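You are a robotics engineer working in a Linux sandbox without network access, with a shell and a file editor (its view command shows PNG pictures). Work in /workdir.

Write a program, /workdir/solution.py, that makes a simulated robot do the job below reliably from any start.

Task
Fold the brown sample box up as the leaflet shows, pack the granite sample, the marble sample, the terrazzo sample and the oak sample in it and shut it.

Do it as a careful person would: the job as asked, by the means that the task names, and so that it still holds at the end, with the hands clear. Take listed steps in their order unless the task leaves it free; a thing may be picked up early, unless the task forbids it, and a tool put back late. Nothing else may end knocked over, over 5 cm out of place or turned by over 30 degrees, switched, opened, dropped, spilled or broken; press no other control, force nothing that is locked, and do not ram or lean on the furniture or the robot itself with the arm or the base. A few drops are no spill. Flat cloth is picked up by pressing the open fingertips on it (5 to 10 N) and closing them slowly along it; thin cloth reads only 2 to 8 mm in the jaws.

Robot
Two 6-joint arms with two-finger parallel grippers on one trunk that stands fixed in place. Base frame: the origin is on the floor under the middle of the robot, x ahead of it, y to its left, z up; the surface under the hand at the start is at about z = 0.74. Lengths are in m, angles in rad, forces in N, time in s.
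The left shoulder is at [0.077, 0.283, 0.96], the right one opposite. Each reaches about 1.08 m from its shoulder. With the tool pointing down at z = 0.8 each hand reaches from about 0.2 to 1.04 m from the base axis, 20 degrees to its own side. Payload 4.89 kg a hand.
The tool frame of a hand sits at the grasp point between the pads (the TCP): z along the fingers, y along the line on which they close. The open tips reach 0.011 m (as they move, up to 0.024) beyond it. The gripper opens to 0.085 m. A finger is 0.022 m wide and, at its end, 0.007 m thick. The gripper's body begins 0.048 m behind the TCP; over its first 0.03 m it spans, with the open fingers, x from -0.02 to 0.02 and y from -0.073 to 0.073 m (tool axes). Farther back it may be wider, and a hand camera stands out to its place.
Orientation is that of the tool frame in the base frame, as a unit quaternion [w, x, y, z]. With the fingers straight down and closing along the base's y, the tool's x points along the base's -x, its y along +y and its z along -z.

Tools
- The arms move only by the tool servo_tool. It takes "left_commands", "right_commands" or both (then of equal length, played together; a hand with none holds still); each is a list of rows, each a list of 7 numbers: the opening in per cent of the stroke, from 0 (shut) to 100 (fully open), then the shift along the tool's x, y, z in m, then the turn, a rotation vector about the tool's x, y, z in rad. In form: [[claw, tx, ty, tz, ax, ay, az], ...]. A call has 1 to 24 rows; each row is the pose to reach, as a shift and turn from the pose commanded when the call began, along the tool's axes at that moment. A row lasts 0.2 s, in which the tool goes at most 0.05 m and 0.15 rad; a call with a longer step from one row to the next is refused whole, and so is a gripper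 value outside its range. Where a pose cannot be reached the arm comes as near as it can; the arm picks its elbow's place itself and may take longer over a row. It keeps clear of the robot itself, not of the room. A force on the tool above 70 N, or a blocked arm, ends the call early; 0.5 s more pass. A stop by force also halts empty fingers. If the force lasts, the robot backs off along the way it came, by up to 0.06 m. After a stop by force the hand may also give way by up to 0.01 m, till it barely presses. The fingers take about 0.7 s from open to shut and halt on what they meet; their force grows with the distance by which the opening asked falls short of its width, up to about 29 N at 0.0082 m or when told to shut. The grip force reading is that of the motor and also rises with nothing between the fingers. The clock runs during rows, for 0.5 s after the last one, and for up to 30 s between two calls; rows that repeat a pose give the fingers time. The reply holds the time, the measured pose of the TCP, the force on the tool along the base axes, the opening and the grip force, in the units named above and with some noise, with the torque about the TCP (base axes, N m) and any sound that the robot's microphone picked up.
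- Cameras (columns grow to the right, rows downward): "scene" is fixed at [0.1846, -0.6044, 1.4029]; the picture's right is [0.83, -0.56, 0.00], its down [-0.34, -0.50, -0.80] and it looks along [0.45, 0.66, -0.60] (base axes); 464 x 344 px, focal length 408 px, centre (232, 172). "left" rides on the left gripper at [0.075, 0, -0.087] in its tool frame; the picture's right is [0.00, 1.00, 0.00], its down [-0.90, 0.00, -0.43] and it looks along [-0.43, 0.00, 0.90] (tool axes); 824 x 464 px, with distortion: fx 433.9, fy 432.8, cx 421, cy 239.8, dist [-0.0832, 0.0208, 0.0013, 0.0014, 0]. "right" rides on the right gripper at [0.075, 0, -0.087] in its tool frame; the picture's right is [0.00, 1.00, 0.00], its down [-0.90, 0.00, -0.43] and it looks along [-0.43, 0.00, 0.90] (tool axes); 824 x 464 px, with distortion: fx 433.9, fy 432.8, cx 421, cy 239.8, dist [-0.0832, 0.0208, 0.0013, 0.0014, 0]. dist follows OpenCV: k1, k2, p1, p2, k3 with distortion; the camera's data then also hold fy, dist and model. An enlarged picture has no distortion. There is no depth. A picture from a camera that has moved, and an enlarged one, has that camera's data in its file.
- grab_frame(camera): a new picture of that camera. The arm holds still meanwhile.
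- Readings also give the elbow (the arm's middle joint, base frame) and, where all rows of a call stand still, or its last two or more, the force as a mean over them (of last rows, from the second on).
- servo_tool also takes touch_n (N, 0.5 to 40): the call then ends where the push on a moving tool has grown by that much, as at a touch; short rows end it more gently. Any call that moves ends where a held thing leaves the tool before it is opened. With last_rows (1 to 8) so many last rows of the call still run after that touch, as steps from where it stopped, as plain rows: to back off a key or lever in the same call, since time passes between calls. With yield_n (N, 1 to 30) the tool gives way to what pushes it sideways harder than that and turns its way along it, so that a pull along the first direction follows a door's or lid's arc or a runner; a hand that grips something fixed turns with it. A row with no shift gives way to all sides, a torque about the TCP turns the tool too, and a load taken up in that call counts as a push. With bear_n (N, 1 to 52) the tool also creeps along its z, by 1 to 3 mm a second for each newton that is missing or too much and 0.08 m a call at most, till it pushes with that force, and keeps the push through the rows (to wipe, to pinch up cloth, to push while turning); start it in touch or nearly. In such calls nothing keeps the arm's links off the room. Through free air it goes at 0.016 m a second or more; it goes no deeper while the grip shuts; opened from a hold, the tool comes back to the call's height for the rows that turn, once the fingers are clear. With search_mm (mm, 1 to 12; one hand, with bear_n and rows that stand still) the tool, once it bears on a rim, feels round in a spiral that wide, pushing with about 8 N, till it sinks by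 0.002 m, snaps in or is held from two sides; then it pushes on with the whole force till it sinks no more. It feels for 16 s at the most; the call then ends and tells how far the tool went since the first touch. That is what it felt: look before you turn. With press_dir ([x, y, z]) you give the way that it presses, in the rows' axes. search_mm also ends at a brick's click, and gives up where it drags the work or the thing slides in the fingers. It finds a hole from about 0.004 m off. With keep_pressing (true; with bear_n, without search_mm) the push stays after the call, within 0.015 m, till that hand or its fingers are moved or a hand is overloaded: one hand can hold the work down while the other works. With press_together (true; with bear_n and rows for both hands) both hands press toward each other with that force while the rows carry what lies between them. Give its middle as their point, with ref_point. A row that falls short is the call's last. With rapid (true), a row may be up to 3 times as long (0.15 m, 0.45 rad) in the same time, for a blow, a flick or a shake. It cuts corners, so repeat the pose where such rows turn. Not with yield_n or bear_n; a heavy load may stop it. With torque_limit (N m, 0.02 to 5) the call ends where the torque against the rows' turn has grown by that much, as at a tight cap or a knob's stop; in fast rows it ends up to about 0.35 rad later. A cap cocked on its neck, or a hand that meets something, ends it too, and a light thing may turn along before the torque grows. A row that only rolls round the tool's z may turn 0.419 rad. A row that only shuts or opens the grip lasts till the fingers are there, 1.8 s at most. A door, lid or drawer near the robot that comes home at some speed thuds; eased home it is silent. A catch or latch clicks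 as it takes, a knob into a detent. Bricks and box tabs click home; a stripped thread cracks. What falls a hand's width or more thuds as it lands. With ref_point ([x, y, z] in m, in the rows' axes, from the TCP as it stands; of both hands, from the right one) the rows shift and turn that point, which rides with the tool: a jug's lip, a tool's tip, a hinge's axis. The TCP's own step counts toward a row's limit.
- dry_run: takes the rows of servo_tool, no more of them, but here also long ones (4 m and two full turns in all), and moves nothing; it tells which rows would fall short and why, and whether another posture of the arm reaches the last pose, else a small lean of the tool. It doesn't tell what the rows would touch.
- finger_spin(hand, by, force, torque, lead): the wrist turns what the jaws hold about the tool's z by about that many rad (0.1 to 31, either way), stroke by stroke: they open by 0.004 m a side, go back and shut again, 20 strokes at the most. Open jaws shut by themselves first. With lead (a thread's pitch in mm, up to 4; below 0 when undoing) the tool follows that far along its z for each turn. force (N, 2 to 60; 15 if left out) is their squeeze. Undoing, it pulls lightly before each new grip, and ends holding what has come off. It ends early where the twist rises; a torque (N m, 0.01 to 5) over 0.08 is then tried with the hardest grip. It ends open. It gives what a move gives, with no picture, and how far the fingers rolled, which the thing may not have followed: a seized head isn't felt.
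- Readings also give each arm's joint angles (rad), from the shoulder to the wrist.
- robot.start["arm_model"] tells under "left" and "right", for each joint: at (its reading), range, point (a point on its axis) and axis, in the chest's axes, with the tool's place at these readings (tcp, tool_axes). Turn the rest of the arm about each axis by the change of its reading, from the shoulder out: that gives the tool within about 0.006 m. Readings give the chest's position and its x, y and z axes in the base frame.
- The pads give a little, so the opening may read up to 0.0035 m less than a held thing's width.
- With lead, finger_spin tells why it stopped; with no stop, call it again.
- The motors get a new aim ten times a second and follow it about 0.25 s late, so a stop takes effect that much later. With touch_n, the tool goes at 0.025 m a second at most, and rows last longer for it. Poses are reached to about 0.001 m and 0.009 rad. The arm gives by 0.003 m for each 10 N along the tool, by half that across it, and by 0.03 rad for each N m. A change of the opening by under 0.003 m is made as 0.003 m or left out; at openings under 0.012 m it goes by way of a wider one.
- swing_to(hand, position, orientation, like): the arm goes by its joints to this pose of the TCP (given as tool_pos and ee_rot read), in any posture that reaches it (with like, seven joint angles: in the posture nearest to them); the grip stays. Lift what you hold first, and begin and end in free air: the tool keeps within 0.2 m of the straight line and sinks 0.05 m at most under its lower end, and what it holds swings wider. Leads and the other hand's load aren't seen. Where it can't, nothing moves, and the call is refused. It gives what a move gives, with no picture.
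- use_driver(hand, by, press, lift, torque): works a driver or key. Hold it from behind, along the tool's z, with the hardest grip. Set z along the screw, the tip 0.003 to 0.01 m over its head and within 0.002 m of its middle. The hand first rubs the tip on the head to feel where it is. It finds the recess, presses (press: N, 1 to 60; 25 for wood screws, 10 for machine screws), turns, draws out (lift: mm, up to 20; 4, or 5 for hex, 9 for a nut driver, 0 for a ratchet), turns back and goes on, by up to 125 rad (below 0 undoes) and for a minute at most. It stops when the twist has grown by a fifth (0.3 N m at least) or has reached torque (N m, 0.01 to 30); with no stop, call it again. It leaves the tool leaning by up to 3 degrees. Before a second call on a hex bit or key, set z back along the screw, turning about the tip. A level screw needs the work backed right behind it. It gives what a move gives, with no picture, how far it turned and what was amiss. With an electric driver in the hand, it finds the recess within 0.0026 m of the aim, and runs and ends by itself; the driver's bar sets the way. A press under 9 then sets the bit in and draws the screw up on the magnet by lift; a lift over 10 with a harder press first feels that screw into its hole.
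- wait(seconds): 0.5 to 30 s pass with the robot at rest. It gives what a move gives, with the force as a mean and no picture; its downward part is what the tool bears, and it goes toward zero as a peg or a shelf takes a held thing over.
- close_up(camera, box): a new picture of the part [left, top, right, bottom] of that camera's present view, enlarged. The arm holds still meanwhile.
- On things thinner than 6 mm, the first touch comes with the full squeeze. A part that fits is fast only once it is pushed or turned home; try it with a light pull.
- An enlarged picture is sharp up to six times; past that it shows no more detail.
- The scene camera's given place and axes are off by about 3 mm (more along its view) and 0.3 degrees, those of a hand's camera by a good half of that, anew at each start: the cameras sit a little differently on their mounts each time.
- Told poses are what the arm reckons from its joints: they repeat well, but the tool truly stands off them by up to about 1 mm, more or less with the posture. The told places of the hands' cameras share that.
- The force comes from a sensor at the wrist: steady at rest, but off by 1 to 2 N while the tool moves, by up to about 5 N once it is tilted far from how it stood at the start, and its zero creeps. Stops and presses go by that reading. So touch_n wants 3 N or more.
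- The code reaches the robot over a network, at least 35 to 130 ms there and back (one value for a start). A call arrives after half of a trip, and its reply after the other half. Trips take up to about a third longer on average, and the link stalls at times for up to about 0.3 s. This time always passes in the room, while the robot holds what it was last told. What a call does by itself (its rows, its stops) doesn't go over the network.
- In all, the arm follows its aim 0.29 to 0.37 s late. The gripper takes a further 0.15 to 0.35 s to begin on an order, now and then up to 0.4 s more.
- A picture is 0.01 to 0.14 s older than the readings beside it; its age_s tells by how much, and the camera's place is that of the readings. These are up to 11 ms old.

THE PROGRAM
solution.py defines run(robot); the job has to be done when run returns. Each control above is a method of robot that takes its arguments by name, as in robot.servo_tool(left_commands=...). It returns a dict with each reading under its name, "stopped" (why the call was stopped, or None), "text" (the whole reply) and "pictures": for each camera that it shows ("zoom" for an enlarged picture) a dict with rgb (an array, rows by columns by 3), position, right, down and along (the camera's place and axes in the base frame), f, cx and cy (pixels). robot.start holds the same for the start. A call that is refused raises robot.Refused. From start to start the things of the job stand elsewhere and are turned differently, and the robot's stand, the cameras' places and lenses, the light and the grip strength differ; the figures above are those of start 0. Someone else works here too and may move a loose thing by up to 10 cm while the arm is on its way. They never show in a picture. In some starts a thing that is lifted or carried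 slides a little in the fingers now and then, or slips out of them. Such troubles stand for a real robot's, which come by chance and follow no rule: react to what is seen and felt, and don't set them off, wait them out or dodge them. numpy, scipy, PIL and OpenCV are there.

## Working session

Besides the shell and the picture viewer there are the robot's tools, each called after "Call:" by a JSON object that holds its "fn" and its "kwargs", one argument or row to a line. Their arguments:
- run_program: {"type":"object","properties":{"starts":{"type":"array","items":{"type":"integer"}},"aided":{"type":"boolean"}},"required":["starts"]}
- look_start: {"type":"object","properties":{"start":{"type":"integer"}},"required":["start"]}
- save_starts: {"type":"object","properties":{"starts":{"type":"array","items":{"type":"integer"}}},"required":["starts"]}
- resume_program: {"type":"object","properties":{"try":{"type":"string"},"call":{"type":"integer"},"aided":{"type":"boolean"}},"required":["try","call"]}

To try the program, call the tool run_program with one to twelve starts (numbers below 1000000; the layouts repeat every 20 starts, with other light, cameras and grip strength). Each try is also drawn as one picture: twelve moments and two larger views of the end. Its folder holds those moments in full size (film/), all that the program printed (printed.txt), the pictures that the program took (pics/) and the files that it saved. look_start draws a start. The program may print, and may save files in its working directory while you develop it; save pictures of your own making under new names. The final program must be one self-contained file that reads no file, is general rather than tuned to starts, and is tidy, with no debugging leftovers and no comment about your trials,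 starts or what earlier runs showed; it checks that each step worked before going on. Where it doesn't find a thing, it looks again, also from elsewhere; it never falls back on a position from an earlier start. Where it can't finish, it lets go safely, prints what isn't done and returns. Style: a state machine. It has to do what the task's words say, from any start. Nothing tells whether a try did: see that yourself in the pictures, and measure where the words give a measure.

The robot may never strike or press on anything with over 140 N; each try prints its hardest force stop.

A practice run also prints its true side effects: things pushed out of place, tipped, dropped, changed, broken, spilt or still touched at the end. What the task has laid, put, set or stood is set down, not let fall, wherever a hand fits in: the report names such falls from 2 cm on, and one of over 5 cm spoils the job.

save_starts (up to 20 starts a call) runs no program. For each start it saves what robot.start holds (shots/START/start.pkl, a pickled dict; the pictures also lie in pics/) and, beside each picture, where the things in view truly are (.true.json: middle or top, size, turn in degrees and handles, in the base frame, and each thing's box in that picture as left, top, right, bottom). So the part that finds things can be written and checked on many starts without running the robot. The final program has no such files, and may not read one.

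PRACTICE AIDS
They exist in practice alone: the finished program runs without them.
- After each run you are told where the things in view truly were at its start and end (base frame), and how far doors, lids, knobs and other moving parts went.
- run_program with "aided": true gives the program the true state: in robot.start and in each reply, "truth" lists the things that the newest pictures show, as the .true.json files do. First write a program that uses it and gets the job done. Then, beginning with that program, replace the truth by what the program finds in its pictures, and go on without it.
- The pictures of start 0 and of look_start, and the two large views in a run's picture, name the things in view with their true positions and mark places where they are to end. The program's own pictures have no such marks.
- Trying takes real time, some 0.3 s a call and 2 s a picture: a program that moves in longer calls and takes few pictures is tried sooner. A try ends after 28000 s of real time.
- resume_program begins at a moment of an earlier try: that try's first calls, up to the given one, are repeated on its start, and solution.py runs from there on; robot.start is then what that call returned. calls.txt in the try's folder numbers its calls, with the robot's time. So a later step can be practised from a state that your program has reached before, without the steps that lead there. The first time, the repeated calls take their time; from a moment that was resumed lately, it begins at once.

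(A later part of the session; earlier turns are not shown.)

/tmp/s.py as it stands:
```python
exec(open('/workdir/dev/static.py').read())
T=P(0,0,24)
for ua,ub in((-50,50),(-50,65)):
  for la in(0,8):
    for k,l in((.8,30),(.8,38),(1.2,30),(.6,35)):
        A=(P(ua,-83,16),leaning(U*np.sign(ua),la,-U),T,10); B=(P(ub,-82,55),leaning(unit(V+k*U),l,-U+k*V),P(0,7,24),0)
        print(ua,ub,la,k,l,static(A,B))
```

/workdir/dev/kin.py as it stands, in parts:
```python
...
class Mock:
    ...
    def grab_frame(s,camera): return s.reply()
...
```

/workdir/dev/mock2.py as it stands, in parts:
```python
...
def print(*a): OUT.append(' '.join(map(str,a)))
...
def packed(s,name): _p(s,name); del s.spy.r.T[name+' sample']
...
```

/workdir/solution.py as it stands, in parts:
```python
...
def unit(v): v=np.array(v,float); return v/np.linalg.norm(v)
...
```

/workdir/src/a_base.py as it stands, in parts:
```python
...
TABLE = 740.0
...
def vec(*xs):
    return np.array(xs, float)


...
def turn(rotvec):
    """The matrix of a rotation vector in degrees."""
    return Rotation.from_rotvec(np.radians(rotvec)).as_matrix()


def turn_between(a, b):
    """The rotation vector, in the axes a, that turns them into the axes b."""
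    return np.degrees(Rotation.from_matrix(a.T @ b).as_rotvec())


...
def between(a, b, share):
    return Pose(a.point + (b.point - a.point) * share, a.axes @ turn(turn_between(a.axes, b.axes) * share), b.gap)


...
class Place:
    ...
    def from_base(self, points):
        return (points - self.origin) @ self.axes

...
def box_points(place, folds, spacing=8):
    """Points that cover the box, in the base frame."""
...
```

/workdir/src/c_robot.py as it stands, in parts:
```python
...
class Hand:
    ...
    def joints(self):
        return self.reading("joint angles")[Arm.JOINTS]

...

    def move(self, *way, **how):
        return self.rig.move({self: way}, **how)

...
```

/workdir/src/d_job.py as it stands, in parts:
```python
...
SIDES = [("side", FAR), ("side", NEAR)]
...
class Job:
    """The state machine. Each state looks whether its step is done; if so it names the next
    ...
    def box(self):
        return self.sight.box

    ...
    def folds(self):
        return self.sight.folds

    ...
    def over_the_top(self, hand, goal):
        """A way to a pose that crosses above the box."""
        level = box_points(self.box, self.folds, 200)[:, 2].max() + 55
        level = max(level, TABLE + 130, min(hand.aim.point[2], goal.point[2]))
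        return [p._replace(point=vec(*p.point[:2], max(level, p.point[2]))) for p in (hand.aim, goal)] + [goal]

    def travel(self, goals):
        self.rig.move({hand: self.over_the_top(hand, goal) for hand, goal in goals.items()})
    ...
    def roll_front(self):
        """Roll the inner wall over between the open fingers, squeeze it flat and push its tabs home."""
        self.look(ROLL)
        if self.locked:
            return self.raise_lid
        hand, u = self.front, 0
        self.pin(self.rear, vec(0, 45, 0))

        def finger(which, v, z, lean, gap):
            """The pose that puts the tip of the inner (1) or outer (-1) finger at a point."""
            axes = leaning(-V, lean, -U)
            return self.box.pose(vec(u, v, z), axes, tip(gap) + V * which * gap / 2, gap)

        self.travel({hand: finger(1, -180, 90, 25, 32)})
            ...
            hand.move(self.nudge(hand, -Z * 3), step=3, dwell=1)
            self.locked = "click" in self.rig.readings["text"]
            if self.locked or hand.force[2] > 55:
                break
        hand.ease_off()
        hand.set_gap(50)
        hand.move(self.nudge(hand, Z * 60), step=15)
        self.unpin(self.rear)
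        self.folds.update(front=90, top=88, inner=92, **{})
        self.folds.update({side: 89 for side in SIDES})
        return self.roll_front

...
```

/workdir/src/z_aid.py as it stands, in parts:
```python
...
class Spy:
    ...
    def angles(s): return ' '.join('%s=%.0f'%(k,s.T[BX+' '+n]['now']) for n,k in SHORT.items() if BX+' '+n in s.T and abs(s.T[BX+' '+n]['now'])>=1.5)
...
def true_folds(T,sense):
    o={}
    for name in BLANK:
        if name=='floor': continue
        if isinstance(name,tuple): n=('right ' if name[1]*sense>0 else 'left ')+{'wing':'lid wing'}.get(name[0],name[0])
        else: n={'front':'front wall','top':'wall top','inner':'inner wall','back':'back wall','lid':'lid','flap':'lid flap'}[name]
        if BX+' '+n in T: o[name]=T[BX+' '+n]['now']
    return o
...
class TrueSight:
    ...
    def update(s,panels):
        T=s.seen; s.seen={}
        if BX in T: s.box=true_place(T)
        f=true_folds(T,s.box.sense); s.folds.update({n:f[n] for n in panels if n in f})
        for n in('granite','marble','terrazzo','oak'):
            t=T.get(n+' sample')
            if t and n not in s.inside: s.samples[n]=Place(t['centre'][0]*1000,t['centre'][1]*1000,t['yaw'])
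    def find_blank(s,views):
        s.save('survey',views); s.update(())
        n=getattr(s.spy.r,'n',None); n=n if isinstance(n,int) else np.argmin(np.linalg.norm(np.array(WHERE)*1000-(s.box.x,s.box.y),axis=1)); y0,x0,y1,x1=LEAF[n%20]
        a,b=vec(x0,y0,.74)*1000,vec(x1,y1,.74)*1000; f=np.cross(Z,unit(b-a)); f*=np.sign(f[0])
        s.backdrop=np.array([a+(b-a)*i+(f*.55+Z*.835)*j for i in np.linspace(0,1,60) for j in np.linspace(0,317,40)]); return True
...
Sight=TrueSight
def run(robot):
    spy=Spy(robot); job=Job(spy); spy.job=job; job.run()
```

```bash
cd /workdir && export OMP_NUM_THREADS=1 OPENBLAS_NUM_THREADS=1 && python3 dev/mock2.py 12 7 9 -v; cat dev/st1.py | head -80; cat dev/st2.py
```

```text
raise_sides lim   12:-16(rq3) 
raise_sides sv    12:4(r) 
pack       lim   7:-783(rq6) 
pack       samp  12:1(rpad-terr) 7:1(rpad-oak ) 9:1(rpad-terr) 
t 599.4000000000037
12 raise_sides ['right', 30] 5; raise_sides ['right', 30] 14; raise_front 0 64; hold_tray [-1, 40] 8; hold_tray [-1, 40] 40; fold_wings -1 40; fold_wings 1 10; hold_tray [-1, 40] 38; carry granite [ 0. 36.] (70, 'left', 1, 1, [np.float64(205.0)]) 0.4s; carry marble [ 0. 36.] (70, 'left', 1, -1, []) 0.1s; carry terrazzo [ 0. 36.] (70, 'right', 1, -1, []) 0.1s; carry oak [ 0. 36.] (70, 'right', 1, -1, []) 0.1s; carry marble [  0. -33.] (70, 'left', 1, -1, []) 0.1s; carry terrazzo [  0. -33.] (70, 'right', 1, -1, []) 0.1s; carry oak [  0. -33.] (70, 'right', 1, -1, []) 0.1s; carry terrazzo [53.5  1.5] (70, 'right', 1, -1, []) 0.1s; carry oak [53.5  1.5] (70, 'right', 1, -1, []) 0.1s; carry oak [-53.5   1.5] (70, 'right', 1, -1, []) 0.1s; tuck_wings ['left', 15] 43
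7 raise_sides ['left', 30] 14; raise_sides ['right', 30] 14; raise_front 0 46; hold_tray [-1, 40] 17; hold_tray [-1, 40] 45; fold_wings -1 52; fold_wings 1 12; hold_tray [-1, 40] 31; carry granite [ 0. 36.] (70, 'left', 1, 1, [np.float64(205.0)]) 0.3s; carry marble [ 0. 36.] (70, 'right', 1, 1, []) 0.1s; carry terrazzo [ 0. 36.] (70, 'right', 1, -1, []) 0.1s; carry oak [ 0. 36.] (70, 'right', 1, -1, []) 0.1s; carry marble [  0. -33.] (70, 'right', 1, 1, []) 0.1s; carry terrazzo [  0. -33.] (70, 'right', 1, -1, []) 0.1s; carry oak [  0. -33.] (70, 'right', 1, -1, []) 0.1s; carry terrazzo [53.5  1.5] (70, 'right', 1, -1, []) 0.1s; carry oak [53.5  1.5] (70, 'right', 1, -1, []) 0.2s; carry oak [-53.5   1.5] (70, 'right', 1, 1, []) 0.1s; tuck_wings ['left', 10] 15
9 raise_sides ['right', 30] 14; raise_front 0 42; hold_tray [-1, 40] 8; hold_tray [-1, 40] 29; fold_wings -1 29; fold_wings 1 -3; hold_tray [-1, 40] 27; carry granite [ 0. 36.] (70, 'left', 1, 1, [np.float64(205.0)]) 0.2s; carry marble [ 0. 36.] (70, 'left', 1, 1, [np.float64(205.0)]) 0.3s; carry terrazzo [ 0. 36.] (70, 'right', 1, 1, []) 0.1s; carry oak [ 0. 36.] (70, 'right', 1, -1, []) 0.1s; carry marble [  0. -33.] (70, 'left', 1, 1, [np.float64(205.0)]) 0.3s; carry terrazzo [  0. -33.] (70, 'right', 1, 1, []) 0.1s; carry oak [  0. -33.] (70, 'right', 1, -1, []) 0.1s; carry terrazzo [53.5  1.5] (70, 'right', 1, -1, []) 0.1s; carry oak [53.5  1.5] (70, 'right', 1, -1, []) 0.1s; carry oak [-53.5   1.5] (70, 'right', 1, -1, []) 0.1s; tuck_wings ['right', 10] 11
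TARE={}
def force(b,k): return b.F(k)-TARE[k]
def bear(b,k,want,tol=2.5,n=4,mask=(1,1,1)):
    for i in range(n):
        e=(force(b,k)-want)*mask
        if np.abs(e).max()<tol: return
        b.move(**{k:[b.shifted(k,np.clip(e*.36,-6,6))]},v=4,hold=1)
def hold_floor(b,k,at,lean=30,z=2.9,high=90,f=36,side=P(0,0,0)):
    R=leaning(OWN[k],lean,OWN[k]); at=P(*at,z)
    b.move(**{k:[b.pose(at+Z*high,R,low(R),0),b.pose(at+Z*6,R,low(R))]},hold=1); b.resync(k); TARE[k]=b.F(k)
    b.move(**{k:[b.pose(at-Z*f*.3,R,low(R))]},v=5,hold=1); bear(b,k,side+Z*f)
def let_go(b,k,up=80):
    d=b.where(k)-(b.inv(b.cmd[b.H[k]][0])+b.B.T@b.cmd[b.H[k]][1][:,2]*24)
    b.move(**{k:[b.shifted(k,d),b.shifted(k,d+Z*5)]},v=5); b.move(**{k:[b.shifted(k,Z*up)]})
def push_frame(e,lean,cam=-U,n=Z):
    R=frame(-n*cosd(lean)-e*sind(lean),cam)
    if abs(R[:,0]@e)>.3: return R,P(-11*np.sign(R[:,0]@e),0,24)
    return R,P(0,-7*np.sign(R[:,1]@e),24)
def pry(b,k,O,e,L,cam=-U,top=42,f=15,high=70):
    R,ref=push_frame(e,2.3,cam); O=P(*O[:2],0)
    b.move(**{k:[b.pose(O+e*(L+8)+Z*high,R,ref,0),b.pose(O+e*(L+6)+Z*5,R,ref)]},hold=1); b.resync(k); TARE[k]=b.F(k)
    b.move(**{k:[b.pose(O+e*(L+4)-Z*.5,R,ref),b.pose(O+e*(L-f*.3)-Z*.5,R,ref)]},v=3,hold=1); b.log('bite',k,ref=ref)
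    bear(b,k,e*f+Z*1,tol=1.6); b.log('bite',k,ref=ref)
    t0=0
    for ts in((4,8,12),np.linspace(17,top,5)):
        b.move(**{k:[b.shifted(k,e*L*(cosd(t)-cosd(t0))+Z*L*(sind(t)-sind(t0))) for t in ts]},v=5); b.log('pry',k,ref=ref); t0=ts[-1]
    b.move(**{k:[b.pose(O+e*(L+8)+Z*L*sind(top),R,ref)]},v=10)
def on_panel(O,e,n,t,r): return O+r*(cosd(t)*e+sind(t)*n)+1.45*(sind(t)*e-cosd(t)*n)
def fold_flat(b,k,O,e,L,top,hold,cam=-U):
    R,ref=push_frame(e,30,cam)
    b.move(**{k:[b.pose(O+e*(L+8)+Z*12,R,ref)]}); b.log('rest')
    way=[]
    for t in np.linspace(20,top,int(top/8)):
        R,ref=push_frame(e,30*max(0,1-t/75),cam); p=on_panel(O,e,Z,t,L-13); p[2]=max(p[2],13)
        way.append(b.pose(p,R,ref))
    b.move(**{k:way},v=7); b.wait(hold); b.log('fold',k,ref=ref)
    b.move(**{k:[b.shifted(k,e*20+Z*15),b.shifted(k,e*45+Z*45)]},v=10); b.log('set')
def sides(b):
    hold_floor(b,'B',(0,25),side=-U*5); b.log('hold','B')
    for s in(1,-1):
        O=P(s*91.5,-30,1.45)
        b.move(A=[b.pose(P(x,-160,80),DOWN) for x in (110,s*140)])
        bear(b,'B',-U*5*s+Z*36); b.log('hold','B')
        pry(b,'A',O,s*U,49.2); fold_flat(b,'A',O,s*U,49.2,136,7)
    let_go(b,'B')
def pinch_side(b,k,s):
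    R=leaning(OWN[k],30,OWN[k]); at=P(s*91.5,0,0)+OWN[k]*30
    b.move(**{k:[b.pose(at+s*U*5+Z*85,R,gap=42),b.pose(at+s*U*5+Z*28,R)]}); b.resync(k)
    b.move(**{k:[b.pose(at+Z*28,R),b.pose(at+Z*28,R,gap=0)]},hold=3)
def ear(b,k,s,top=155):
    e=OWN[k]; n=-s*U; O=P(s*91.5,0,30)+e*83.2
    def at(t):
        m=sind(t)*e-cosd(t)*n
        return on_panel(O,e,n,t,34)+m*max(11*abs(m[0])+7*abs(m[1]),7.5*abs(m[0])+18*abs(m[1]))
    b.move(**{k:[b.pose(at(-15)+Z*45,DOWN,gap=0),b.pose(at(-15),DOWN)]}); b.resync(k)
    b.move(**{k:[b.pose(at(t),DOWN) for t in np.linspace(-15,top,15)]},v=12); b.wait(6); b.log('ear',k)
    b.move(**{k:[b.pose(at(t),DOWN) for t in np.linspace(top,70,7)]+[b.pose(at(70)+Z*50,DOWN)]},v=15); b.log('set')
def ears(b):
    for k,o,order in(('A','B',(-1,1)),('B','A',(1,-1))):
        for s in order:
            b.locate()
            b.move(**{k:[b.pose(P(s*110,0,85)+OWN[k]*150,DOWN,gap=0)]})
            pinch_side(b,o,s); b.log('pinch',o)
            ear(b,k,s)
            b.move(**{o:[b.shifted(o,Z*0,gap=42)]*3+[b.shifted(o,Z*60)]})
def dirv(e,t): return e*cosd(t)+Z*sind(t)
def pry(b,k,O,e,L,cam=-U,top=42,f=18,high=70):
    R,ref=push_frame(e,2.3,cam); O=P(*O[:2],0)
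    for attempt in range(3):
        b.move(**{k:[b.pose(O+e*(L+8)+Z*high,R,ref,0),b.pose(O+e*(L+6)+Z*5,R,ref)]},hold=1); b.resync(k); TARE[k]=b.F(k)
        b.move(**{k:[b.pose(O+e*(L+5)-Z*1.7,R,ref)]},v=3,hold=1); bear(b,k,Z*4.5,tol=1.3,mask=Z); b.log('table',k,ref=ref)
        b.move(**{k:[b.shifted(k,-e*(5+f*.4))]},v=3,hold=1)
        bear(b,k,e*f,tol=1.6,mask=np.abs(e)); b.log('bite',k,ref=ref)
        Le=L-f*.36; t0=0
        for ts in (np.arange(2,21,2.),np.linspace(23,top,int((top-20)/3))):
            b.move(**{k:[b.shifted(k,Le*(dirv(e,t)-dirv(e,t0))+Z*(min(t,4)-min(t0,4))*.4+Z*3*(sind(t)-sind(t0))) for t in ts]},v=5); b.log('pry',k,ref=ref); t0=ts[-1]
            held=force(b,k)@dirv(e,t0)>6
            if not held: break
        b.move(**{k:[b.shifted(k,dirv(e,t0)*(f*.4+3)),b.shifted(k,dirv(e,t0)*(f*.4+3)+e*30)]},v=10)
        if held: return True
        high=30
def front_up(b):
    b.move(A=[b.pose(P(0,-200,90),DOWN,gap=0)])
    hold_floor(b,'B',(0,45),side=-V*0,f=42); b.log('hold','B')
    pry(b,'A',P(0,-139,0),-V,51,-V,top=60); b.log('rest')
    e=-V; R,ref=push_frame(e,30,-V)
    b.move(A=[b.pose(P(0,-198,12),R,ref)],hold=1); b.log('under','A',ref=ref)
    def at(a,ph): return P(0,-86.5,1.45)+52*dirv(e,a)+38*dirv(e,a+ph)-1.45*dirv(e,a+ph+90)
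    p=at(0,18); p[2]=13
    b.move(A=[b.pose(p,R,ref)],v=6); b.log('under','A',ref=ref)
    for a,ph in((5,28),(15,33),(30,33),(45,33),(60,31),(75,30),(90,30)):
        R,ref=push_frame(e,30*max(0,1-a/70),-V)
        b.move(A=[b.pose(at(a,ph),R,ref)],v=8); b.log('lift','A',ref=ref)
    b.wait(3)
    b.move(A=[b.pose(at(a,30),R,ref) for a in(75,60)]+[b.pose(at(60,30)+e*45+Z*10,R,ref)],v=15); b.log('rest')
def roll(b,u=0):
    H=P(u,-83.1,50.45); e=-V
    def inner(p,lean,g):
        R=leaning(-V,lean,-U); s=np.sign(R[:,1]@V); return b.pose(p,R,P(0,s*g/2,tip_z(g)),g)
    def outer(v,z,lean,g):
        R=leaning(-V,lean,-U); s=np.sign(R[:,1]@V); return b.pose(P(u,v,z),R,P(0,-s*g/2,tip_z(g)),g)
    g=32
    b.move(A=[inner(P(u,-180,90),25,g),inner(P(u,-165,62),25,g)],hold=2); b.resync('A')
    b.move(A=[inner(P(u,*p),25,g) for p in((-135,74),(-103,82),(-85,84))],v=10); b.log('r','A')
    b.move(A=[inner(P(u,*p),25,g) for p in((-74,81),(-66,75),(-64,67),(-64,58),(-64,53))],v=5); b.log('r','A')
    for v,z,l in((-93,40,12),(-91,36,0),(-90.5,26,0)):
        b.move(A=[outer(v,z,l,g)],v=4,hold=1); b.log('roll','A','B')
    for v,z,g2 in((-89.5,20,24),(-88.5,14,17),(-88.3,14,11)):
        b.move(A=[outer(v,z,0,g2)[:2]],v=4); b.move(A=[outer(v,z,0,g2)],hold=2); b.log('roll','A','B')
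def press_top(b,ub=60):
    R=leaning(unit(V+.8*U),35,-U+.8*V); ref=low(R)
    let_go(b,'B',up=70)
    b.move(B=[b.pose(P(ub,0,110),R,ref),b.pose(P(ub,-81,75),R,ref),b.pose(P(ub,-81,60),R,ref)],hold=1); b.resync('B'); TARE['B']=b.F('B')
    for z in(55,52,49,46,43,40,37):
        b.move(B=[b.pose(P(ub,-81,z),R,ref)],v=5,hold=1); b.log('top','B','A',ref=ref)
    b.wait(3); b.log('top','B')
    b.move(B=[b.pose(P(ub,-81,70),R,ref),b.pose(P(ub,0,110),R,ref)],v=15); b.log('top','B')
```

```bash
cd /workdir && python3 - <<'E'
import re
p='src/d_job.py'; s=open(p).read()
s=s.replace('''        level = box_points(self.box, self.folds, 200)[:, 2].max() + 55
        level = max(level, TABLE + 130, min(hand.aim.point[2], goal.point[2]))
        return [p._replace(point=vec(*p.point[:2], max(level, p.point[2]))) for p in (hand.aim, goal)] + [goal]
''','''        level = box_points(self.box, self.folds, 200)[:, 2].max() + 55
        level = max(level, TABLE + 84, min(hand.aim.point[2], goal.point[2]))
        start, end = (p._replace(point=vec(*p.point[:2], max(level, p.point[2]))) for p in (hand.aim, goal))
        return [start, between(start, end, 0.5)._replace(axes=hand.halfway(goal.axes)), end, goal]
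''')
s=s.replace('''        self.folds.update(front=90, top=88, inner=92, **{})
        self.folds.update({side: 89 for side in SIDES})
''','''        if self.locked:
            self.folds.update({side: 89 for side in SIDES}, front=90, top=88, inner=92)
''')
open(p,'w').write(s)
p='src/c_robot.py'; s=open(p).read()
s=s.replace('''    def move(self, *way, **how):
        return self.rig''','''    def halfway(self, axes):
        """The tool's axes halfway to these; a wound wrist goes the way round that unwinds it."""
        rotvec = turn_between(self.aim.axes, axes)
        winding = np.degrees(self.joints[5]) * (self.arm.spindles[5] @ self.arm.tool[:, 2])
        if abs(winding + rotvec[2]) > 185:
            rotvec -= 360 * unit(rotvec)
        return self.aim.axes @ turn(rotvec / 2)

    def move(self, *way, **how):
        return self.rig''')
open(p,'w').write(s)
p='src/z_aid.py'; s=open(p).read()
s=s.replace('''def run(robot):
    spy=Spy(robot); job=Job(spy); spy.job=job; job.run()''','''RESUME=None; STOP=None
def run(robot):
    spy=Spy(robot); job=Job(spy); spy.job=job
    if STOP: setattr(job,STOP,lambda: None)
    if RESUME:
        for h in job.rig.hands: h.aim=h.aim._replace(gap=0 if h.gap<6 else h.gap)
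        job.sight.find_blank([dict(pic=r['pictures']['scene']) for r in [spy.grab_frame(camera='scene')] if not job.sight.seen.update(spy.T)])
        job.sight.folds.update(true_folds(spy.T,job.box.sense)); job.locked=job.folds['inner']>80
        for n,p in list(job.sight.samples.items()):
            if np.abs(job.box.from_base(p.origin)[:2]).max()<90: job.sight.packed(n)
        def survey(): return getattr(job,RESUME)
        job.survey=survey
    job.run()''')
s=s.replace("n=getattr(s.spy.r,'n',None); n=n if isinstance(n,int) else np.argmin","n=globals().get('LAYOUT',getattr(s.spy.r,'n',None)); n=n if isinstance(n,int) else np.argmin")
open(p,'w').write(s)
E
cat > dev/build.py <<'E'
"""build.py aided|dev|final [stop=STATE] [resume=STATE start=N] [extra=file]"""
import sys,pickle,numpy as np
mode=sys.argv[1]; o=dict(a.split('=') for a in sys.argv[2:])
parts={'aided':['a_base','c_robot','d_job','e_job','z_aid'],'dev':['a_base','b_vision','c_robot','d_job','e_job','z_aid','z_dev'],'final':['a_base','b_vision','c_robot','d_job','e_job']}[mode]
s='\n\n\n'.join(open('/workdir/src/%s.py'%p).read().strip('\n') for p in parts)+'\n'
if 'stop' in o: s+='STOP=%r\n'%o['stop']
if 'resume' in o:
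    n=int(o['start']); st=pickle.load(open('/workdir/shots/%d/start.pkl'%(n if n<40 else n%20),'rb'))
    def pl(x): return {k:pl(v) for k,v in x.items()} if isinstance(x,dict) else np.array(x).tolist()
    s+='RESUME=%r; LAYOUT=%d; START0=%r\n'%(o['resume'],n,pl({k:st[k] for k in('arm_model','chest position')}))
if 'extra' in o: s+=open(o['extra']).read()
open('/workdir/solution.py','w').write(s); compile(s,'solution.py','exec')
E
export OMP_NUM_THREADS=1 OPENBLAS_NUM_THREADS=1; python3 dev/mock2.py 12 7 9 10; python3 dev/build.py aided; python3 - <<'E'
import pickle
for n in (0,1,20):
    st=pickle.load(open('/workdir/shots/%d/start.pkl'%n,'rb')); print(st['chest position'],st['chest axes'],st['arm_model']['left']['point'][:2], list(st.keys()))
E
grep -rh "stopped\|touch" runs/*/calls.txt | head -5
```

```text
raise_sides sv    12:32(r) 
raise_sides leaf  10:4(lpad) 
pack       samp  10:1(rpad-oak ) 12:1(rpad-terr) 7:1(rpad-oak ) 9:1(rpad-terr) 
t 607.2000000000049
12 hold_tray [-1, 40] 8
9 hold_tray [-1, 40] 8; fold_wings 1 -3
[-0.0, -0.0, 0.96] [[1.0, -0.0004, 0.0], [0.0004, 1.0, 0.0], [0.0, 0.0, 1.0]] [[0.06, 0.42, 0.0], [0.077, 0.2831, 0.0]] ['stopped', 'text', 't', 'left_tool_pos', 'left_ee_rot', 'left_contact_force', 'left_wrist_torque', 'left_finger_gap', 'left_grip_force', 'left_joint angles', 'left_elbow', 'right_tool_pos', 'right_ee_rot', 'right_contact_force', 'right_wrist_torque', 'right_finger_gap', 'right_grip_force', 'right_joint angles', 'right_elbow', 'chest position', 'chest axes', 'pictures', 'arm_model']
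[-0.0, -0.0, 0.9599] [[1.0, 0.0, 0.0], [0.0, 1.0, 0.0], [0.0, 0.0, 1.0]] [[0.06, 0.42, 0.0], [0.0535, 0.2822, 0.0]] ['stopped', 'text', 't', 'left_tool_pos', 'left_ee_rot', 'left_contact_force', 'left_wrist_torque', 'left_finger_gap', 'left_grip_force', 'left_joint angles', 'left_elbow', 'right_tool_pos', 'right_ee_rot', 'right_contact_force', 'right_wrist_torque', 'right_finger_gap', 'right_grip_force', 'right_joint angles', 'right_elbow', 'chest position', 'chest axes', 'pictures', 'arm_model']
[-0.0001, -0.0, 0.9599] [[1.0, -0.0004, 0.0], [0.0004, 1.0, 0.0], [0.0, 0.0, 1.0]] [[0.06, 0.42, 0.0], [0.092, 0.2858, 0.0]] ['stopped', 'text', 't', 'left_tool_pos', 'left_ee_rot', 'left_contact_force', 'left_wrist_torque', 'left_finger_gap', 'left_grip_force', 'left_joint angles', 'left_elbow', 'right_tool_pos', 'right_ee_rot', 'right_contact_force', 'right_wrist_torque', 'right_finger_gap', 'right_grip_force', 'right_joint angles', 'right_elbow', 'chest position', 'chest axes', 'pictures', 'arm_model']
```

```bash
cd /workdir && python3 - <<'E'
p='src/z_aid.py'; s=open(p).read()
s=s.replace('''    job.run()''','''    bo=job.back_off; cnt=[0]; lk=job.look; seen=Counter()
    class Quit(Exception): pass
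    def back_off():
        bo(); cnt[0]+=1
        if cnt[0]>=MAXSNAG: raise Quit
    def look(*a,**k):
        lk(*a,**k); f=inspect.stack(0)[1].function
        if 'hands' not in k and len(a)<2:
            seen[f]+=1
            if seen[f]>{'raise_sides':3,'pack':5}.get(f,2)+EXTRA: raise Quit
    job.back_off=back_off; job.look=look
    try: job.run()
    except Quit: print('QUIT')
    builtins.print('end t',job.rig.readings['t'],spy.angles())
MAXSNAG=3; EXTRA=1''')
open(p,'w').write(s)
E
python3 dev/build.py aided
```

```text
(no output)
```

Call:
{"fn": "run_program", "kwargs": {
  "starts": [0,6,12,10],
  "aided": true
}}

```text
start 0: the program ran to its end; ended at 169 s after 88 calls; force stops 0; side effects: none; picture: runs/031_start0/film.png
truly, at the start (base frame, m): brown sample box middle [0.505, 0.07, 0.741], turned 8.0 degrees; granite sample middle [0.524, 0.444, 0.75], turned -103.0 degrees; brown sample box inside top [0.504, 0.071, 0.743], turned 8.0 degrees; marble sample middle [0.788, 0.309, 0.75], turned -105.0 degrees; terrazzo sample middle [0.727, 0.045, 0.75], turned 84.0 degrees; oak sample middle [0.809, -0.258, 0.75], turned -23.0 degrees; brown sample box lid middle [0.474, 0.285, 0.741], turned to 0.0 degrees (shut 90.0, open 0.0); brown sample box lid flap middle [0.459, 0.385, 0.741], turned to 0.0 degrees (shut 90.0, open 0.0); brown sample box right lid wing middle [0.578, 0.303, 0.741], turned to 0.0 degrees (shut 90.0, open 0.0); brown sample box left lid wing middle [0.368, 0.273, 0.741], turned to 0.0 degrees (shut 90.0, open 0.0); brown sample box inner wall middle [0.528, -0.095, 0.741], turned to -0.0 degrees (shut 90.0, open 0.0); brown sample box back wall middle [0.489, 0.18, 0.741], turned to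 -0.0 degrees (shut 90.0, open 0.0); brown sample box wall top middle [0.524, -0.068, 0.741], turned to -0.0 degrees (shut 90.0, open 0.0); brown sample box right back ear middle [0.604, 0.196, 0.741], turned to 0.0 degrees (shut 90.0, open 0.0); brown sample box front wall middle [0.52, -0.041, 0.741], turned to -0.0 degrees (shut 90.0, open 0.0); brown sample box right front ear middle [0.635, -0.025, 0.741], turned to -0.0 degrees (shut 90.0, open 0.0)
truly, at the end (base frame, m): brown sample box middle [0.51, 0.073, 0.741], turned 9.0 degrees; granite sample middle [0.524, 0.444, 0.75], turned -103.0 degrees; brown sample box inside top [0.509, 0.074, 0.743], turned 9.0 degrees; marble sample middle [0.788, 0.309, 0.75], turned -105.0 degrees; terrazzo sample middle [0.727, 0.045, 0.75], turned 84.0 degrees; oak sample middle [0.809, -0.258, 0.75], turned -23.0 degrees; brown sample box left back ear middle [0.378, 0.165, 0.742], turned to 0.5 degrees (shut 90.0, open 0.0); brown sample box left front ear middle [0.412, -0.056, 0.742], turned to 0.0 degrees (shut 90.0, open 0.0); brown sample box wall top middle [0.531, -0.065, 0.742], turned to -0.0 degrees (shut 90.0, open 0.0); brown sample box inner wall middle [0.535, -0.092, 0.742], turned to -0.0 degrees (shut 90.0, open 0.0); brown sample box back wall middle [0.493, 0.183, 0.742], turned to 0.0 degrees (shut 90.0, open 0.0); brown sample box front wall middle [0.527, -0.037, 0.742], turned to 0.1 degrees (shut 90.0, open 0.0); brown sample box left lid wing middle [0.371, 0.274, 0.742], turned to 0.0 degrees (shut 90.0, open 0.0); brown sample box lid middle [0.476, 0.288, 0.742], turned to -0.0 degrees (shut 90.0, open 0.0); brown sample box left side middle [0.395, 0.055, 0.742], turned to 0.2 degrees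 (shut 90.0, open 0.0); brown sample box right front ear middle [0.641, -0.021, 0.744], turned to -0.0 degrees (shut 90.0, open 0.0)
truly, parts that move: brown sample box lid turns from 90 (shut) to 0 (open) degrees: 0 at the start, -0.2 to 0 on the way, -0 at the end; brown sample box lid flap turns from 90 (shut) to 0 (open) degrees: 0 at the start, 0 to 0 on the way, 0 at the end; brown sample box right lid wing turns from 90 (shut) to 0 (open) degrees: 0 at the start, 0 to 0 on the way, 0 at the end; brown sample box left lid wing turns from 90 (shut) to 0 (open) degrees: 0 at the start, 0 to 0 on the way, 0 at the end; brown sample box inner wall turns from 90 (shut) to 0 (open) degrees: -0 at the start, -0 to -0 on the way, -0 at the end; brown sample box back wall turns from 90 (shut) to 0 (open) degrees: -0 at the start, -0 to 0.2 on the way, 0 at the end; brown sample box wall top turns from 90 (shut) to 0 (open) degrees: -0 at the start, -0 to -0 on the way, -0 at the end; brown sample box right back ear turns from 90 (shut) to 0 (open) degrees: 0 at the start, 0 to 0.3 on the way, 0.3 at the end
end t 169.1

start 6: the program ran to its end; ended at 109 s after 62 calls; force stops 0; side effects: none; picture: runs/031_start6/film.png
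truly, at the start (base frame, m): brown sample box middle [0.562, 0.185, 0.741], turned 141.0 degrees; granite sample middle [0.683, 0.487, 0.75], turned -27.0 degrees; brown sample box inside top [0.56, 0.183, 0.743], turned 141.0 degrees; marble sample middle [0.77, 0.336, 0.75], turned 165.0 degrees; terrazzo sample middle [0.867, -0.32, 0.75], turned -26.0 degrees; oak sample middle [0.59, -0.308, 0.75], turned 62.0 degrees; brown sample box left lid wing middle [0.504, -0.053, 0.741], turned to 0.0 degrees (shut 90.0, open 0.0); brown sample box inner wall middle [0.667, 0.314, 0.741], turned to -0.0 degrees (shut 90.0, open 0.0); brown sample box wall top middle [0.65, 0.292, 0.741], turned to -0.0 degrees (shut 90.0, open 0.0); brown sample box left back ear middle [0.581, 0.026, 0.741], turned to 0.0 degrees (shut 90.0, open 0.0); brown sample box front wall middle [0.632, 0.271, 0.741], turned to -0.0 degrees (shut 90.0, open 0.0); brown sample box right front ear middle [0.543, 0.345, 0.741], turned to -0.0 degrees (shut 90.0, open 0.0); brown sample box lid middle [0.424, 0.017, 0.741], turned to -0.0 degrees (shut 90.0, open 0.0); brown sample box lid flap middle [0.36, -0.062, 0.741], turned to 0.0 degrees (shut 90.0, open 0.0); brown sample box left front ear middle [0.723, 0.198, 0.741], turned to -0.0 degrees (shut 90.0, open 0.0); brown sample box back wall middle [0.491, 0.099, 0.741], turned to -0.0 degrees (shut 90.0, open 0.0)
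truly, at the end (base frame, m): brown sample box middle [0.554, 0.175, 0.741], turned 141.0 degrees; granite sample middle [0.683, 0.487, 0.75], turned -27.0 degrees; brown sample box inside top [0.552, 0.173, 0.743], turned 141.0 degrees; marble sample middle [0.77, 0.336, 0.75], turned 165.0 degrees; terrazzo sample middle [0.867, -0.32, 0.75], turned -26.0 degrees; oak sample middle [0.59, -0.308, 0.75], turned 62.0 degrees; brown sample box back wall middle [0.484, 0.088, 0.742], turned to 0.0 degrees (shut 90.0, open 0.0); brown sample box left side middle [0.644, 0.102, 0.742], turned to 0.2 degrees (shut 90.0, open 0.0); brown sample box left front ear middle [0.714, 0.189, 0.742], turned to 0.0 degrees (shut 90.0, open 0.0); brown sample box right side middle [0.463, 0.248, 0.742], turned to 0.3 degrees (shut 90.0, open 0.0); brown sample box left back ear middle [0.574, 0.016, 0.742], turned to 0.3 degrees (shut 90.0, open 0.0); brown sample box right back ear middle [0.394, 0.161, 0.742], turned to 0.2 degrees (shut 90.0, open 0.0); brown sample box front wall middle [0.623, 0.261, 0.742], turned to 0.3 degrees (shut 90.0, open 0.0); brown sample box lid middle [0.417, 0.006, 0.742], turned to -0.0 degrees (shut 90.0, open 0.0); brown sample box wall top middle [0.641, 0.283, 0.742], turned to -0.0 degrees (shut 90.0, open 0.0); brown sample box left lid wing middle [0.497, -0.063, 0.742], turned to 0.0 degrees (shut 90.0, open 0.0)
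truly, parts that move: brown sample box left lid wing turns from 90 (shut) to 0 (open) degrees: 0 at the start, 0 to 0 on the way, 0 at the end; brown sample box inner wall turns from 90 (shut) to 0 (open) degrees: -0 at the start, -0 to -0 on the way, -0 at the end; brown sample box wall top turns from 90 (shut) to 0 (open) degrees: -0 at the start, -0 to -0 on the way, -0 at the end; brown sample box left back ear turns from 90 (shut) to 0 (open) degrees: 0 at the start, 0 to 0.3 on the way, 0.3 at the end; brown sample box front wall turns from 90 (shut) to 0 (open) degrees: -0 at the start, -0 to 0.3 on the way, 0.3 at the end; brown sample box right front ear turns from 90 (shut) to 0 (open) degrees: -0 at the start, -0 to -0 on the way, 0 at the end; brown sample box lid turns from 90 (shut) to 0 (open) degrees: -0 at the start, -0.1 to -0 on the way, -0 at the end; brown sample box lid flap turns from 90 (shut) to 0 (open) degrees: 0 at the start, 0 to 0 on the way, 0 at the end
end t 109.3

start 12: the program ran to its end; ended at 172 s after 87 calls; force stops 0; side effects: none; picture: runs/031_start12/film.png
truly, at the start (base frame, m): brown sample box middle [0.617, 0.083, 0.741], turned 31.0 degrees; granite sample middle [0.55, 0.474, 0.75], turned 0.0 degrees; brown sample box inside top [0.616, 0.084, 0.743], turned 31.0 degrees; marble sample middle [0.887, 0.3, 0.75], turned 146.0 degrees; terrazzo sample middle [0.574, -0.303, 0.75], turned -126.0 degrees; oak sample middle [0.84, -0.064, 0.75], turned -167.0 degrees; brown sample box right lid wing middle [0.593, 0.326, 0.741], turned to 0.0 degrees (shut 90.0, open 0.0); brown sample box lid middle [0.504, 0.269, 0.741], turned to -0.0 degrees (shut 90.0, open 0.0); brown sample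 box right back ear middle [0.659, 0.238, 0.741], turned to 0.0 degrees (shut 90.0, open 0.0); brown sample box back wall middle [0.559, 0.178, 0.741], turned to -0.0 degrees (shut 90.0, open 0.0); brown sample box lid flap middle [0.452, 0.356, 0.741], turned to 0.0 degrees (shut 90.0, open 0.0); brown sample box left front ear middle [0.575, -0.073, 0.741], turned to -0.0 degrees (shut 90.0, open 0.0); brown sample box left lid wing middle [0.412, 0.217, 0.741], turned to 0.0 degrees (shut 90.0, open 0.0); brown sample box right side middle [0.716, 0.143, 0.741], turned to 0.0 degrees (shut 90.0, open 0.0); brown sample box left back ear middle [0.46, 0.118, 0.741], turned to 0.0 degrees (shut 90.0, open 0.0); brown sample box left side middle [0.517, 0.023, 0.741], turned to 0.0 degrees (shut 90.0, open 0.0)
truly, at the end (base frame, m): brown sample box middle [0.619, 0.083, 0.741], turned 31.0 degrees; granite sample middle [0.55, 0.474, 0.75], turned 0.0 degrees; brown sample box inside top [0.618, 0.084, 0.743], turned 31.0 degrees; marble sample middle [0.887, 0.3, 0.75], turned 146.0 degrees; terrazzo sample middle [0.574, -0.303, 0.75], turned -126.0 degrees; oak sample middle [0.84, -0.064, 0.75], turned -167.0 degrees; brown sample box left back ear middle [0.463, 0.118, 0.742], turned to 0.5 degrees (shut 90.0, open 0.0); brown sample box left side middle [0.52, 0.023, 0.742], turned to 0.7 degrees (shut 90.0, open 0.0); brown sample box back wall middle [0.562, 0.178, 0.742], turned to 0.1 degrees (shut 90.0, open 0.0); brown sample box left lid wing middle [0.415, 0.217, 0.742], turned to -0.0 degrees (shut 90.0, open 0.0); brown sample box lid middle [0.507, 0.269, 0.742], turned to -0.1 degrees (shut 90.0, open 0.0); brown sample box right back ear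 middle [0.645, 0.228, 0.765], turned to -0.2 degrees (shut 90.0, open 0.0); brown sample box left front ear middle [0.578, -0.074, 0.742], turned to 0.0 degrees (shut 90.0, open 0.0); brown sample box right side middle [0.702, 0.133, 0.766], turned to 77.0 degrees (shut 90.0, open 0.0); brown sample box front wall middle [0.677, -0.013, 0.742], turned to 0.0 degrees (shut 90.0, open 0.0); brown sample box wall top middle [0.691, -0.036, 0.742], turned to -0.0 degrees (shut 90.0, open 0.0)
truly, parts that move: brown sample box right lid wing turns from 90 (shut) to 0 (open) degrees: 0 at the start, 0 to 0 on the way, 0 at the end; brown sample box lid turns from 90 (shut) to 0 (open) degrees: -0 at the start, -0.2 to -0 on the way, -0.1 at the end; brown sample box right back ear turns from 90 (shut) to 0 (open) degrees: 0 at the start, -0.2 to 0.2 on the way, -0.2 at the end; brown sample box back wall turns from 90 (shut) to 0 (open) degrees: -0 at the start, -0 to 0.2 on the way, 0.1 at the end; brown sample box lid flap turns from 90 (shut) to 0 (open) degrees: 0 at the start, 0 to 0 on the way, 0 at the end; brown sample box left front ear turns from 90 (shut) to 0 (open) degrees: -0 at the start, -0 to -0 on the way, 0 at the end; brown sample box left lid wing turns from 90 (shut) to 0 (open) degrees: 0 at the start, 0 to 0 on the way, -0 at the end; brown sample box right side turns from 90 (shut) to 0 (open) degrees: 0 at the start, 0 to 132.9 on the way, 77 at the end
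end t 172.3 Rs=77

start 10: the program ran to its end; ended at 155 s after 82 calls; force stops 0; side effects: none; picture: runs/031_start10/film.png
truly, at the start (base frame, m): brown sample box middle [0.533, 0.113, 0.741], turned 1.0 degrees; granite sample middle [0.465, 0.487, 0.75], turned -16.0 degrees; brown sample box inside top [0.533, 0.114, 0.743], turned 1.0 degrees; marble sample middle [0.653, 0.515, 0.75], turned -96.0 degrees; terrazzo sample middle [0.693, -0.159, 0.75], turned -68.0 degrees; oak sample middle [0.397, -0.23, 0.75], turned -10.0 degrees; brown sample box inner wall middle [0.536, -0.054, 0.741], turned to -0.0 degrees (shut 90.0, open 0.0); brown sample box wall top middle [0.535, -0.027, 0.741], turned to -0.0 degrees (shut 90.0, open 0.0); brown sample box front wall middle [0.535, 0.001, 0.741], turned to -0.0 degrees (shut 90.0, open 0.0); brown sample box right front ear middle [0.651, 0.002, 0.741], turned to -0.0 degrees (shut 90.0, open 0.0); brown sample box lid flap middle [0.528, 0.431, 0.741], turned to 0.0 degrees (shut 90.0, open 0.0); brown sample box left front ear middle [0.419, -0.002, 0.741], turned to -0.0 degrees (shut 90.0, open 0.0); brown sample box right lid wing middle [0.635, 0.335, 0.741], turned to 0.0 degrees (shut 90.0, open 0.0); brown sample box lid middle [0.529, 0.33, 0.741], turned to 0.0 degrees (shut 90.0, open 0.0); brown sample box right side middle [0.649, 0.114, 0.741], turned to 0.0 degrees (shut 90.0, open 0.0); brown sample box left lid wing middle [0.423, 0.331, 0.741], turned to 0.0 degrees (shut 90.0, open 0.0)
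truly, at the end (base frame, m): brown sample box middle [0.535, 0.113, 0.741], turned 2.0 degrees; granite sample middle [0.465, 0.487, 0.75], turned -16.0 degrees; brown sample box inside top [0.535, 0.114, 0.743], turned 2.0 degrees; marble sample middle [0.653, 0.515, 0.75], turned -96.0 degrees; terrazzo sample middle [0.693, -0.159, 0.75], turned -68.0 degrees; oak sample middle [0.397, -0.23, 0.75], turned -10.0 degrees; brown sample box back wall middle [0.531, 0.224, 0.742], turned to 0.0 degrees (shut 90.0, open 0.0); brown sample box left side middle [0.418, 0.109, 0.742], turned to 0.1 degrees (shut 90.0, open 0.0); brown sample box right side middle [0.631, 0.116, 0.766], turned to 78.0 degrees (shut 90.0, open 0.0); brown sample box right back ear middle [0.627, 0.227, 0.765], turned to -0.1 degrees (shut 90.0, open 0.0); brown sample box left front ear middle [0.422, -0.004, 0.742], turned to 0.0 degrees (shut 90.0, open 0.0); brown sample box left back ear middle [0.415, 0.219, 0.742], turned to 0.2 degrees (shut 90.0, open 0.0); brown sample box front wall middle [0.538, 0.001, 0.742], turned to 0.1 degrees (shut 90.0, open 0.0); brown sample box lid middle [0.527, 0.33, 0.741], turned to -0.0 degrees (shut 90.0, open 0.0); brown sample box right front ear middle [0.635, 0.004, 0.765], turned to -0.2 degrees (shut 90.0, open 0.0); brown sample box wall top middle [0.539, -0.026, 0.742], turned to -0.0 degrees (shut 90.0, open 0.0)
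truly, parts that move: brown sample box inner wall turns from 90 (shut) to 0 (open) degrees: -0 at the start, -0 to -0 on the way, -0 at the end; brown sample box wall top turns from 90 (shut) to 0 (open) degrees: -0 at the start, -0 to -0 on the way, -0 at the end; brown sample box front wall turns from 90 (shut) to 0 (open) degrees: -0 at the start, -0 to 0.1 on the way, 0.1 at the end; brown sample box right front ear turns from 90 (shut) to 0 (open) degrees: -0 at the start, -0.2 to -0 on the way, -0.2 at the end; brown sample box lid flap turns from 90 (shut) to 0 (open) degrees: 0 at the start, 0 to 0 on the way, 0 at the end; brown sample box left front ear turns from 90 (shut) to 0 (open) degrees: -0 at the start, -0 to -0 on the way, 0 at the end; brown sample box right lid wing turns from 90 (shut) to 0 (open) degrees: 0 at the start, 0 to 0 on the way, 0 at the end; brown sample box lid turns from 90 (shut) to 0 (open) degrees: 0 at the start, -0.1 to 0 on the way, -0 at the end
end t 154.6 Rs=78
```

```bash
cd /workdir && for n in 0 6; do cut -c1-220 runs/031_start$n/log.txt | head -64; done
```

```text
7 t8 survey  |0 0
8 t11 survey  |0 0
10 t14 survey  |0 0
12 t16 survey  |0 0
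14 t19 survey  |0 0
15 t22 survey  |0 0
17 t24 survey  |0 0
19 t27 survey  |0 0
21 t31 travel<look  |0 0
24 t35 travel<pin B(0 16 75)F(1 -1 2)  |0 0
25 t38 approach<pin B(0 16 16)F(0 -0 2)  |0 0
26 t39 pin<raise_sides B(1 16 8)F(-6 0 31)  |-0 -1
27 t40 bear<pin B(1 16 8)F(-9 0 43)  |-0 -1
28 t43 travel<look B(1 16 8)F(-9 1 43)  |-0 -1
30 t46 travel<bite A(157 -29 60)F(-1 -0 0) B(1 17 8)F(-8 -0 42)  |0 0
31 t48 approach<bite A(158 -29 6)F(-1 -0 -0) B(1 17 8)F(-8 0 43)  |0 0
32 t50 bite<raise_sides A(157 -30 1)F(3 1 5) B(1 17 8)F(-8 -0 43)  |0 0
33 t52 bite<raise_sides A(151 -30 1)F(17 2 3) B(1 17 8)F(-9 0 43)  |0 0
34 t54 pry<raise_sides A(148 -30 16)F(17 0 -0) B(1 17 8)F(-9 -0 43) Rs=19 |0 0
35 t58 pry<raise_sides A(126 -30 37)F(1 -0 0) B(1 17 8)F(-8 -0 43) Rs=7 |0 0
36 t61 raise_sides A(77 -30 28)F(1 -0 0) B(1 17 8)F(-8 -0 42) Rs=7 |0 0
37 t68 raise_sides A(77 -30 28)F(1 -0 0) B(1 17 8)F(-8 -0 42) Rs=7 |0 0
38 t70 raise_sides A(117 -30 77)F(0 -0 -0) B(1 17 8)F(-8 -1 42) Rs=7 |0 0
39 t71 ease_off<unpin A(117 -30 77)F(0 0 -0) B(1 16 9)F(-1 -1 3) Rs=7 |0 0
40 t72 unpin<raise_sides A(118 -30 77)F(0 0 -1) B(1 17 14)F(-1 -1 -0) Rs=7 |0 0
41 t76 travel<look  |0 0
44 t81 travel<pin B(-0 15 75)F(-0 -1 0) Rs=7 |0 0
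45 t84 approach<pin B(0 15 15)F(-0 -1 -0) Rs=7 |0 0
46 t85 pin<raise_sides B(1 15 8)F(-4 -1 31) Rs=7 |0 0
47 t86 bear<pin B(1 15 8)F(-8 2 43) Rs=7 |0 0
48 t89 travel<look B(1 15 8)F(-8 2 43) Rs=7 |0 0
50 t91 travel<bite A(-157 -30 59)F(-0 -0 0) B(1 15 8)F(-8 2 42) Rs=7 |1 -0
51 t94 approach<bite A(-158 -30 4)F(0 0 0) B(1 15 8)F(-8 2 43) Rs=7 |1 -0
52 t96 bite<raise_sides A(-157 -30 1)F(-3 -1 7) B(1 15 8)F(-8 2 43) Rs=7 |1 -0
53 t97 bear<bite A(-156 -30 1)F(-3 -1 5) B(1 15 8)F(-8 2 43) Rs=7 |1 -0
54 t98 bite<raise_sides A(-150 -31 0)F(-16 -2 8) B(2 15 8)F(-4 2 41) Rs=7 |2 -0
55 t100 bear<bite A(-149 -31 0)F(-17 -4 9) B(2 15 8)F(-3 2 41) Rs=7 |2 -0
56 t102 pry<raise_sides A(-146 -31 14)F(-13 -1 -1) B(4 15 8)F(0 1 40) Rs=7 Ls=14 |4 0
57 t105 pry<raise_sides A(-124 -30 38)F(-0 -1 -0) B(4 15 8)F(-0 1 41) Rs=7 |4 0
58 t109 raise_sides A(-76 -30 28)F(-1 -0 0) B(4 15 8)F(-1 1 41) Rs=7 |4 0
59 t115 raise_sides A(-77 -30 27)F(-1 -0 0) B(4 15 8)F(-0 1 41) Rs=7 |4 0
60 t118 raise_sides A(-116 -30 78)F(0 -1 -0) B(4 15 8)F(-0 1 40) Rs=7 |4 0
61 t119 ease_off<unpin A(-116 -30 77)F(0 -0 0) B(4 15 9)F(0 0 2) Rs=7 |4 0
62 t120 unpin<raise_sides A(-116 -30 78)F(0 -0 -0) B(4 15 14)F(0 1 0) Rs=7 |4 0
63 t124 travel<look  |4 0
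66 t128 travel<pin B(0 16 76)F(0 1 0) Rs=7 |0 0
67 t132 approach<pin B(0 16 16)F(0 0 -0) Rs=7 |0 0
68 t133 pin<raise_sides B(0 16 8)F(-5 2 32) Rs=7 |0 0
69 t134 bear<pin B(0 16 8)F(-7 2 40) Rs=7 |0 0
70 t137 travel<look B(0 16 8)F(-6 2 40) Rs=7 |0 0
72 t139 travel<bite A(-158 -31 60)F(0 0 -0) B(0 16 8)F(-7 2 44) Rs=7 |0 0
73 t142 approach<bite A(-157 -31 5)F(-0 -0 -0) B(1 16 8)F(-7 2 43) Rs=7 |0 0
74 t143 bite<raise_sides A(-156 -30 1)F(0 -2 7) B(1 16 8)F(-7 2 43) Rs=7 |0 0
75 t144 bear<bite A(-156 -30 1)F(0 -1 4) B(1 16 8)F(-7 2 43) Rs=7 |-0 -1
76 t146 bite<raise_sides A(-151 -30 0)F(-17 -3 8) B(2 16 8)F(-4 3 41) Rs=7 |1 -0
77 t149 pry<raise_sides A(-144 -30 15)F(3 0 0) B(3 16 8)F(-1 2 41) Rs=7 |3 -0
raise_sides: the edge slipped off the finger
78 t151 back_off<back_off A(-142 -30 16)F(0 0 -0) B(0 46 44)F(-0 -1 0) Rs=7 |1 3
79 t152 back_off<back_off A(-145 -30 76)F(0 -0 -0) B(0 46 44)F(-0 -1 0) Rs=7 |1 3
80 t156 travel<look  |1 3
83 t161 travel<pin B(-2 15 60)F(-1 0 1) Rs=7 |0 0
84 t164 approach<pin B(-3 15 8)F(0 -0 1) Rs=7 |0 0
raise_sides: the left hand met something in its way
85 t166 back_off<back_off B(-2 44 61)F(-0 -0 0) Rs=7 |0 0
7 t7 survey  |0 0
8 t10 survey  |0 0
10 t12 survey  |0 0
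12 t15 survey  |0 0
14 t19 survey  |0 0
15 t22 survey  |0 0
17 t25 survey  |0 0
19 t28 survey  |0 0
21 t31 travel<look  |0 0
24 t35 travel<pin B(-0 15 76)F(-1 -1 0)  |0 0
25 t38 approach<pin B(-0 15 16)F(-0 -1 -0)  |0 0
26 t40 pin<raise_sides B(-1 15 8)F(-4 3 23)  |0 0
27 t41 bear<pin B(-1 15 8)F(-4 5 34)  |0 0
28 t42 bear<pin B(-1 15 8)F(-4 6 41)  |0 0
29 t44 travel<look B(-1 15 8)F(-4 6 40)  |0 0
31 t48 travel<bite A(158 -30 59)F(-0 -0 0) B(-1 15 8)F(-2 8 41)  |0 0
32 t50 approach<bite A(158 -31 5)F(-0 0 0) B(-1 15 8)F(-4 6 41)  |0 0
33 t52 bite<raise_sides A(157 -29 1)F(-1 2 5) B(-1 15 8)F(-4 5 40)  |0 0
34 t54 bite<raise_sides A(151 -30 1)F(17 -1 1) B(-1 15 8)F(-4 5 41)  |0 0
35 t57 pry<raise_sides A(142 -30 16)F(-0 -0 -1) B(-1 15 8)F(-4 6 40)  |0 0
raise_sides: the edge slipped off the finger
36 t59 back_off<back_off A(144 -30 76)F(-0 -0 -0) B(-1 15 8)F(-4 6 41)  |0 0
37 t61 back_off<back_off A(145 -30 75)F(-0 -0 -0) B(0 46 39)F(0 -0 -0)  |-0 8
38 t65 travel<look  |-0 8
41 t69 travel<pin B(1 15 55)F(0 0 -0)  |0 0
42 t72 approach<pin B(2 16 8)F(0 -0 1)  |1 -1
raise_sides: the right hand met something in its way
43 t74 back_off<back_off B(1 45 60)F(0 -0 -0)  |1 -1
44 t78 travel<look  |1 -1
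47 t82 travel<pin B(0 15 75)F(-0 -0 0)  |0 0
48 t85 approach<pin B(-0 15 15)F(0 -0 0)  |0 0
49 t86 pin<raise_sides B(0 15 8)F(-1 6 24)  |0 0
50 t88 bear<pin B(0 15 8)F(-1 8 36)  |0 0
51 t89 bear<pin B(0 15 8)F(-1 9 40)  |0 0
52 t91 travel<look B(0 15 8)F(-2 9 40)  |0 0
54 t94 travel<bite A(158 -30 60)F(-1 -0 -0) B(0 15 8)F(0 8 40)  |0 0
55 t97 approach<bite A(157 -31 6)F(-0 -0 0) B(0 15 8)F(-2 9 40)  |0 0
56 t99 bite<raise_sides A(157 -30 1)F(-2 -1 6) B(0 15 8)F(-1 8 40)  |0 0
57 t100 bear<bite A(157 -30 1)F(-2 -1 6) B(0 15 8)F(-1 8 39)  |0 0
58 t101 bear<bite A(157 -30 1)F(-2 -0 4) B(0 15 8)F(-1 8 40)  |0 0
59 t103 bite<raise_sides A(150 -31 1)F(17 -2 0) B(-0 14 8)F(-3 8 40)  |-1 -1
60 t106 pry<raise_sides A(142 -30 16)F(0 0 -0) B(-1 14 8)F(-2 6 39)  |-1 -1
raise_sides: the edge slipped off the finger
61 t108 back_off<back_off A(144 -30 76)F(0 -0 -0) B(-1 14 8)F(-2 6 39)  |-1 -1
62 t109 back_off<back_off A(145 -30 76)F(-0 0 -0) B(-0 45 40)F(0 -0 -0)  |-1 6
QUIT
```

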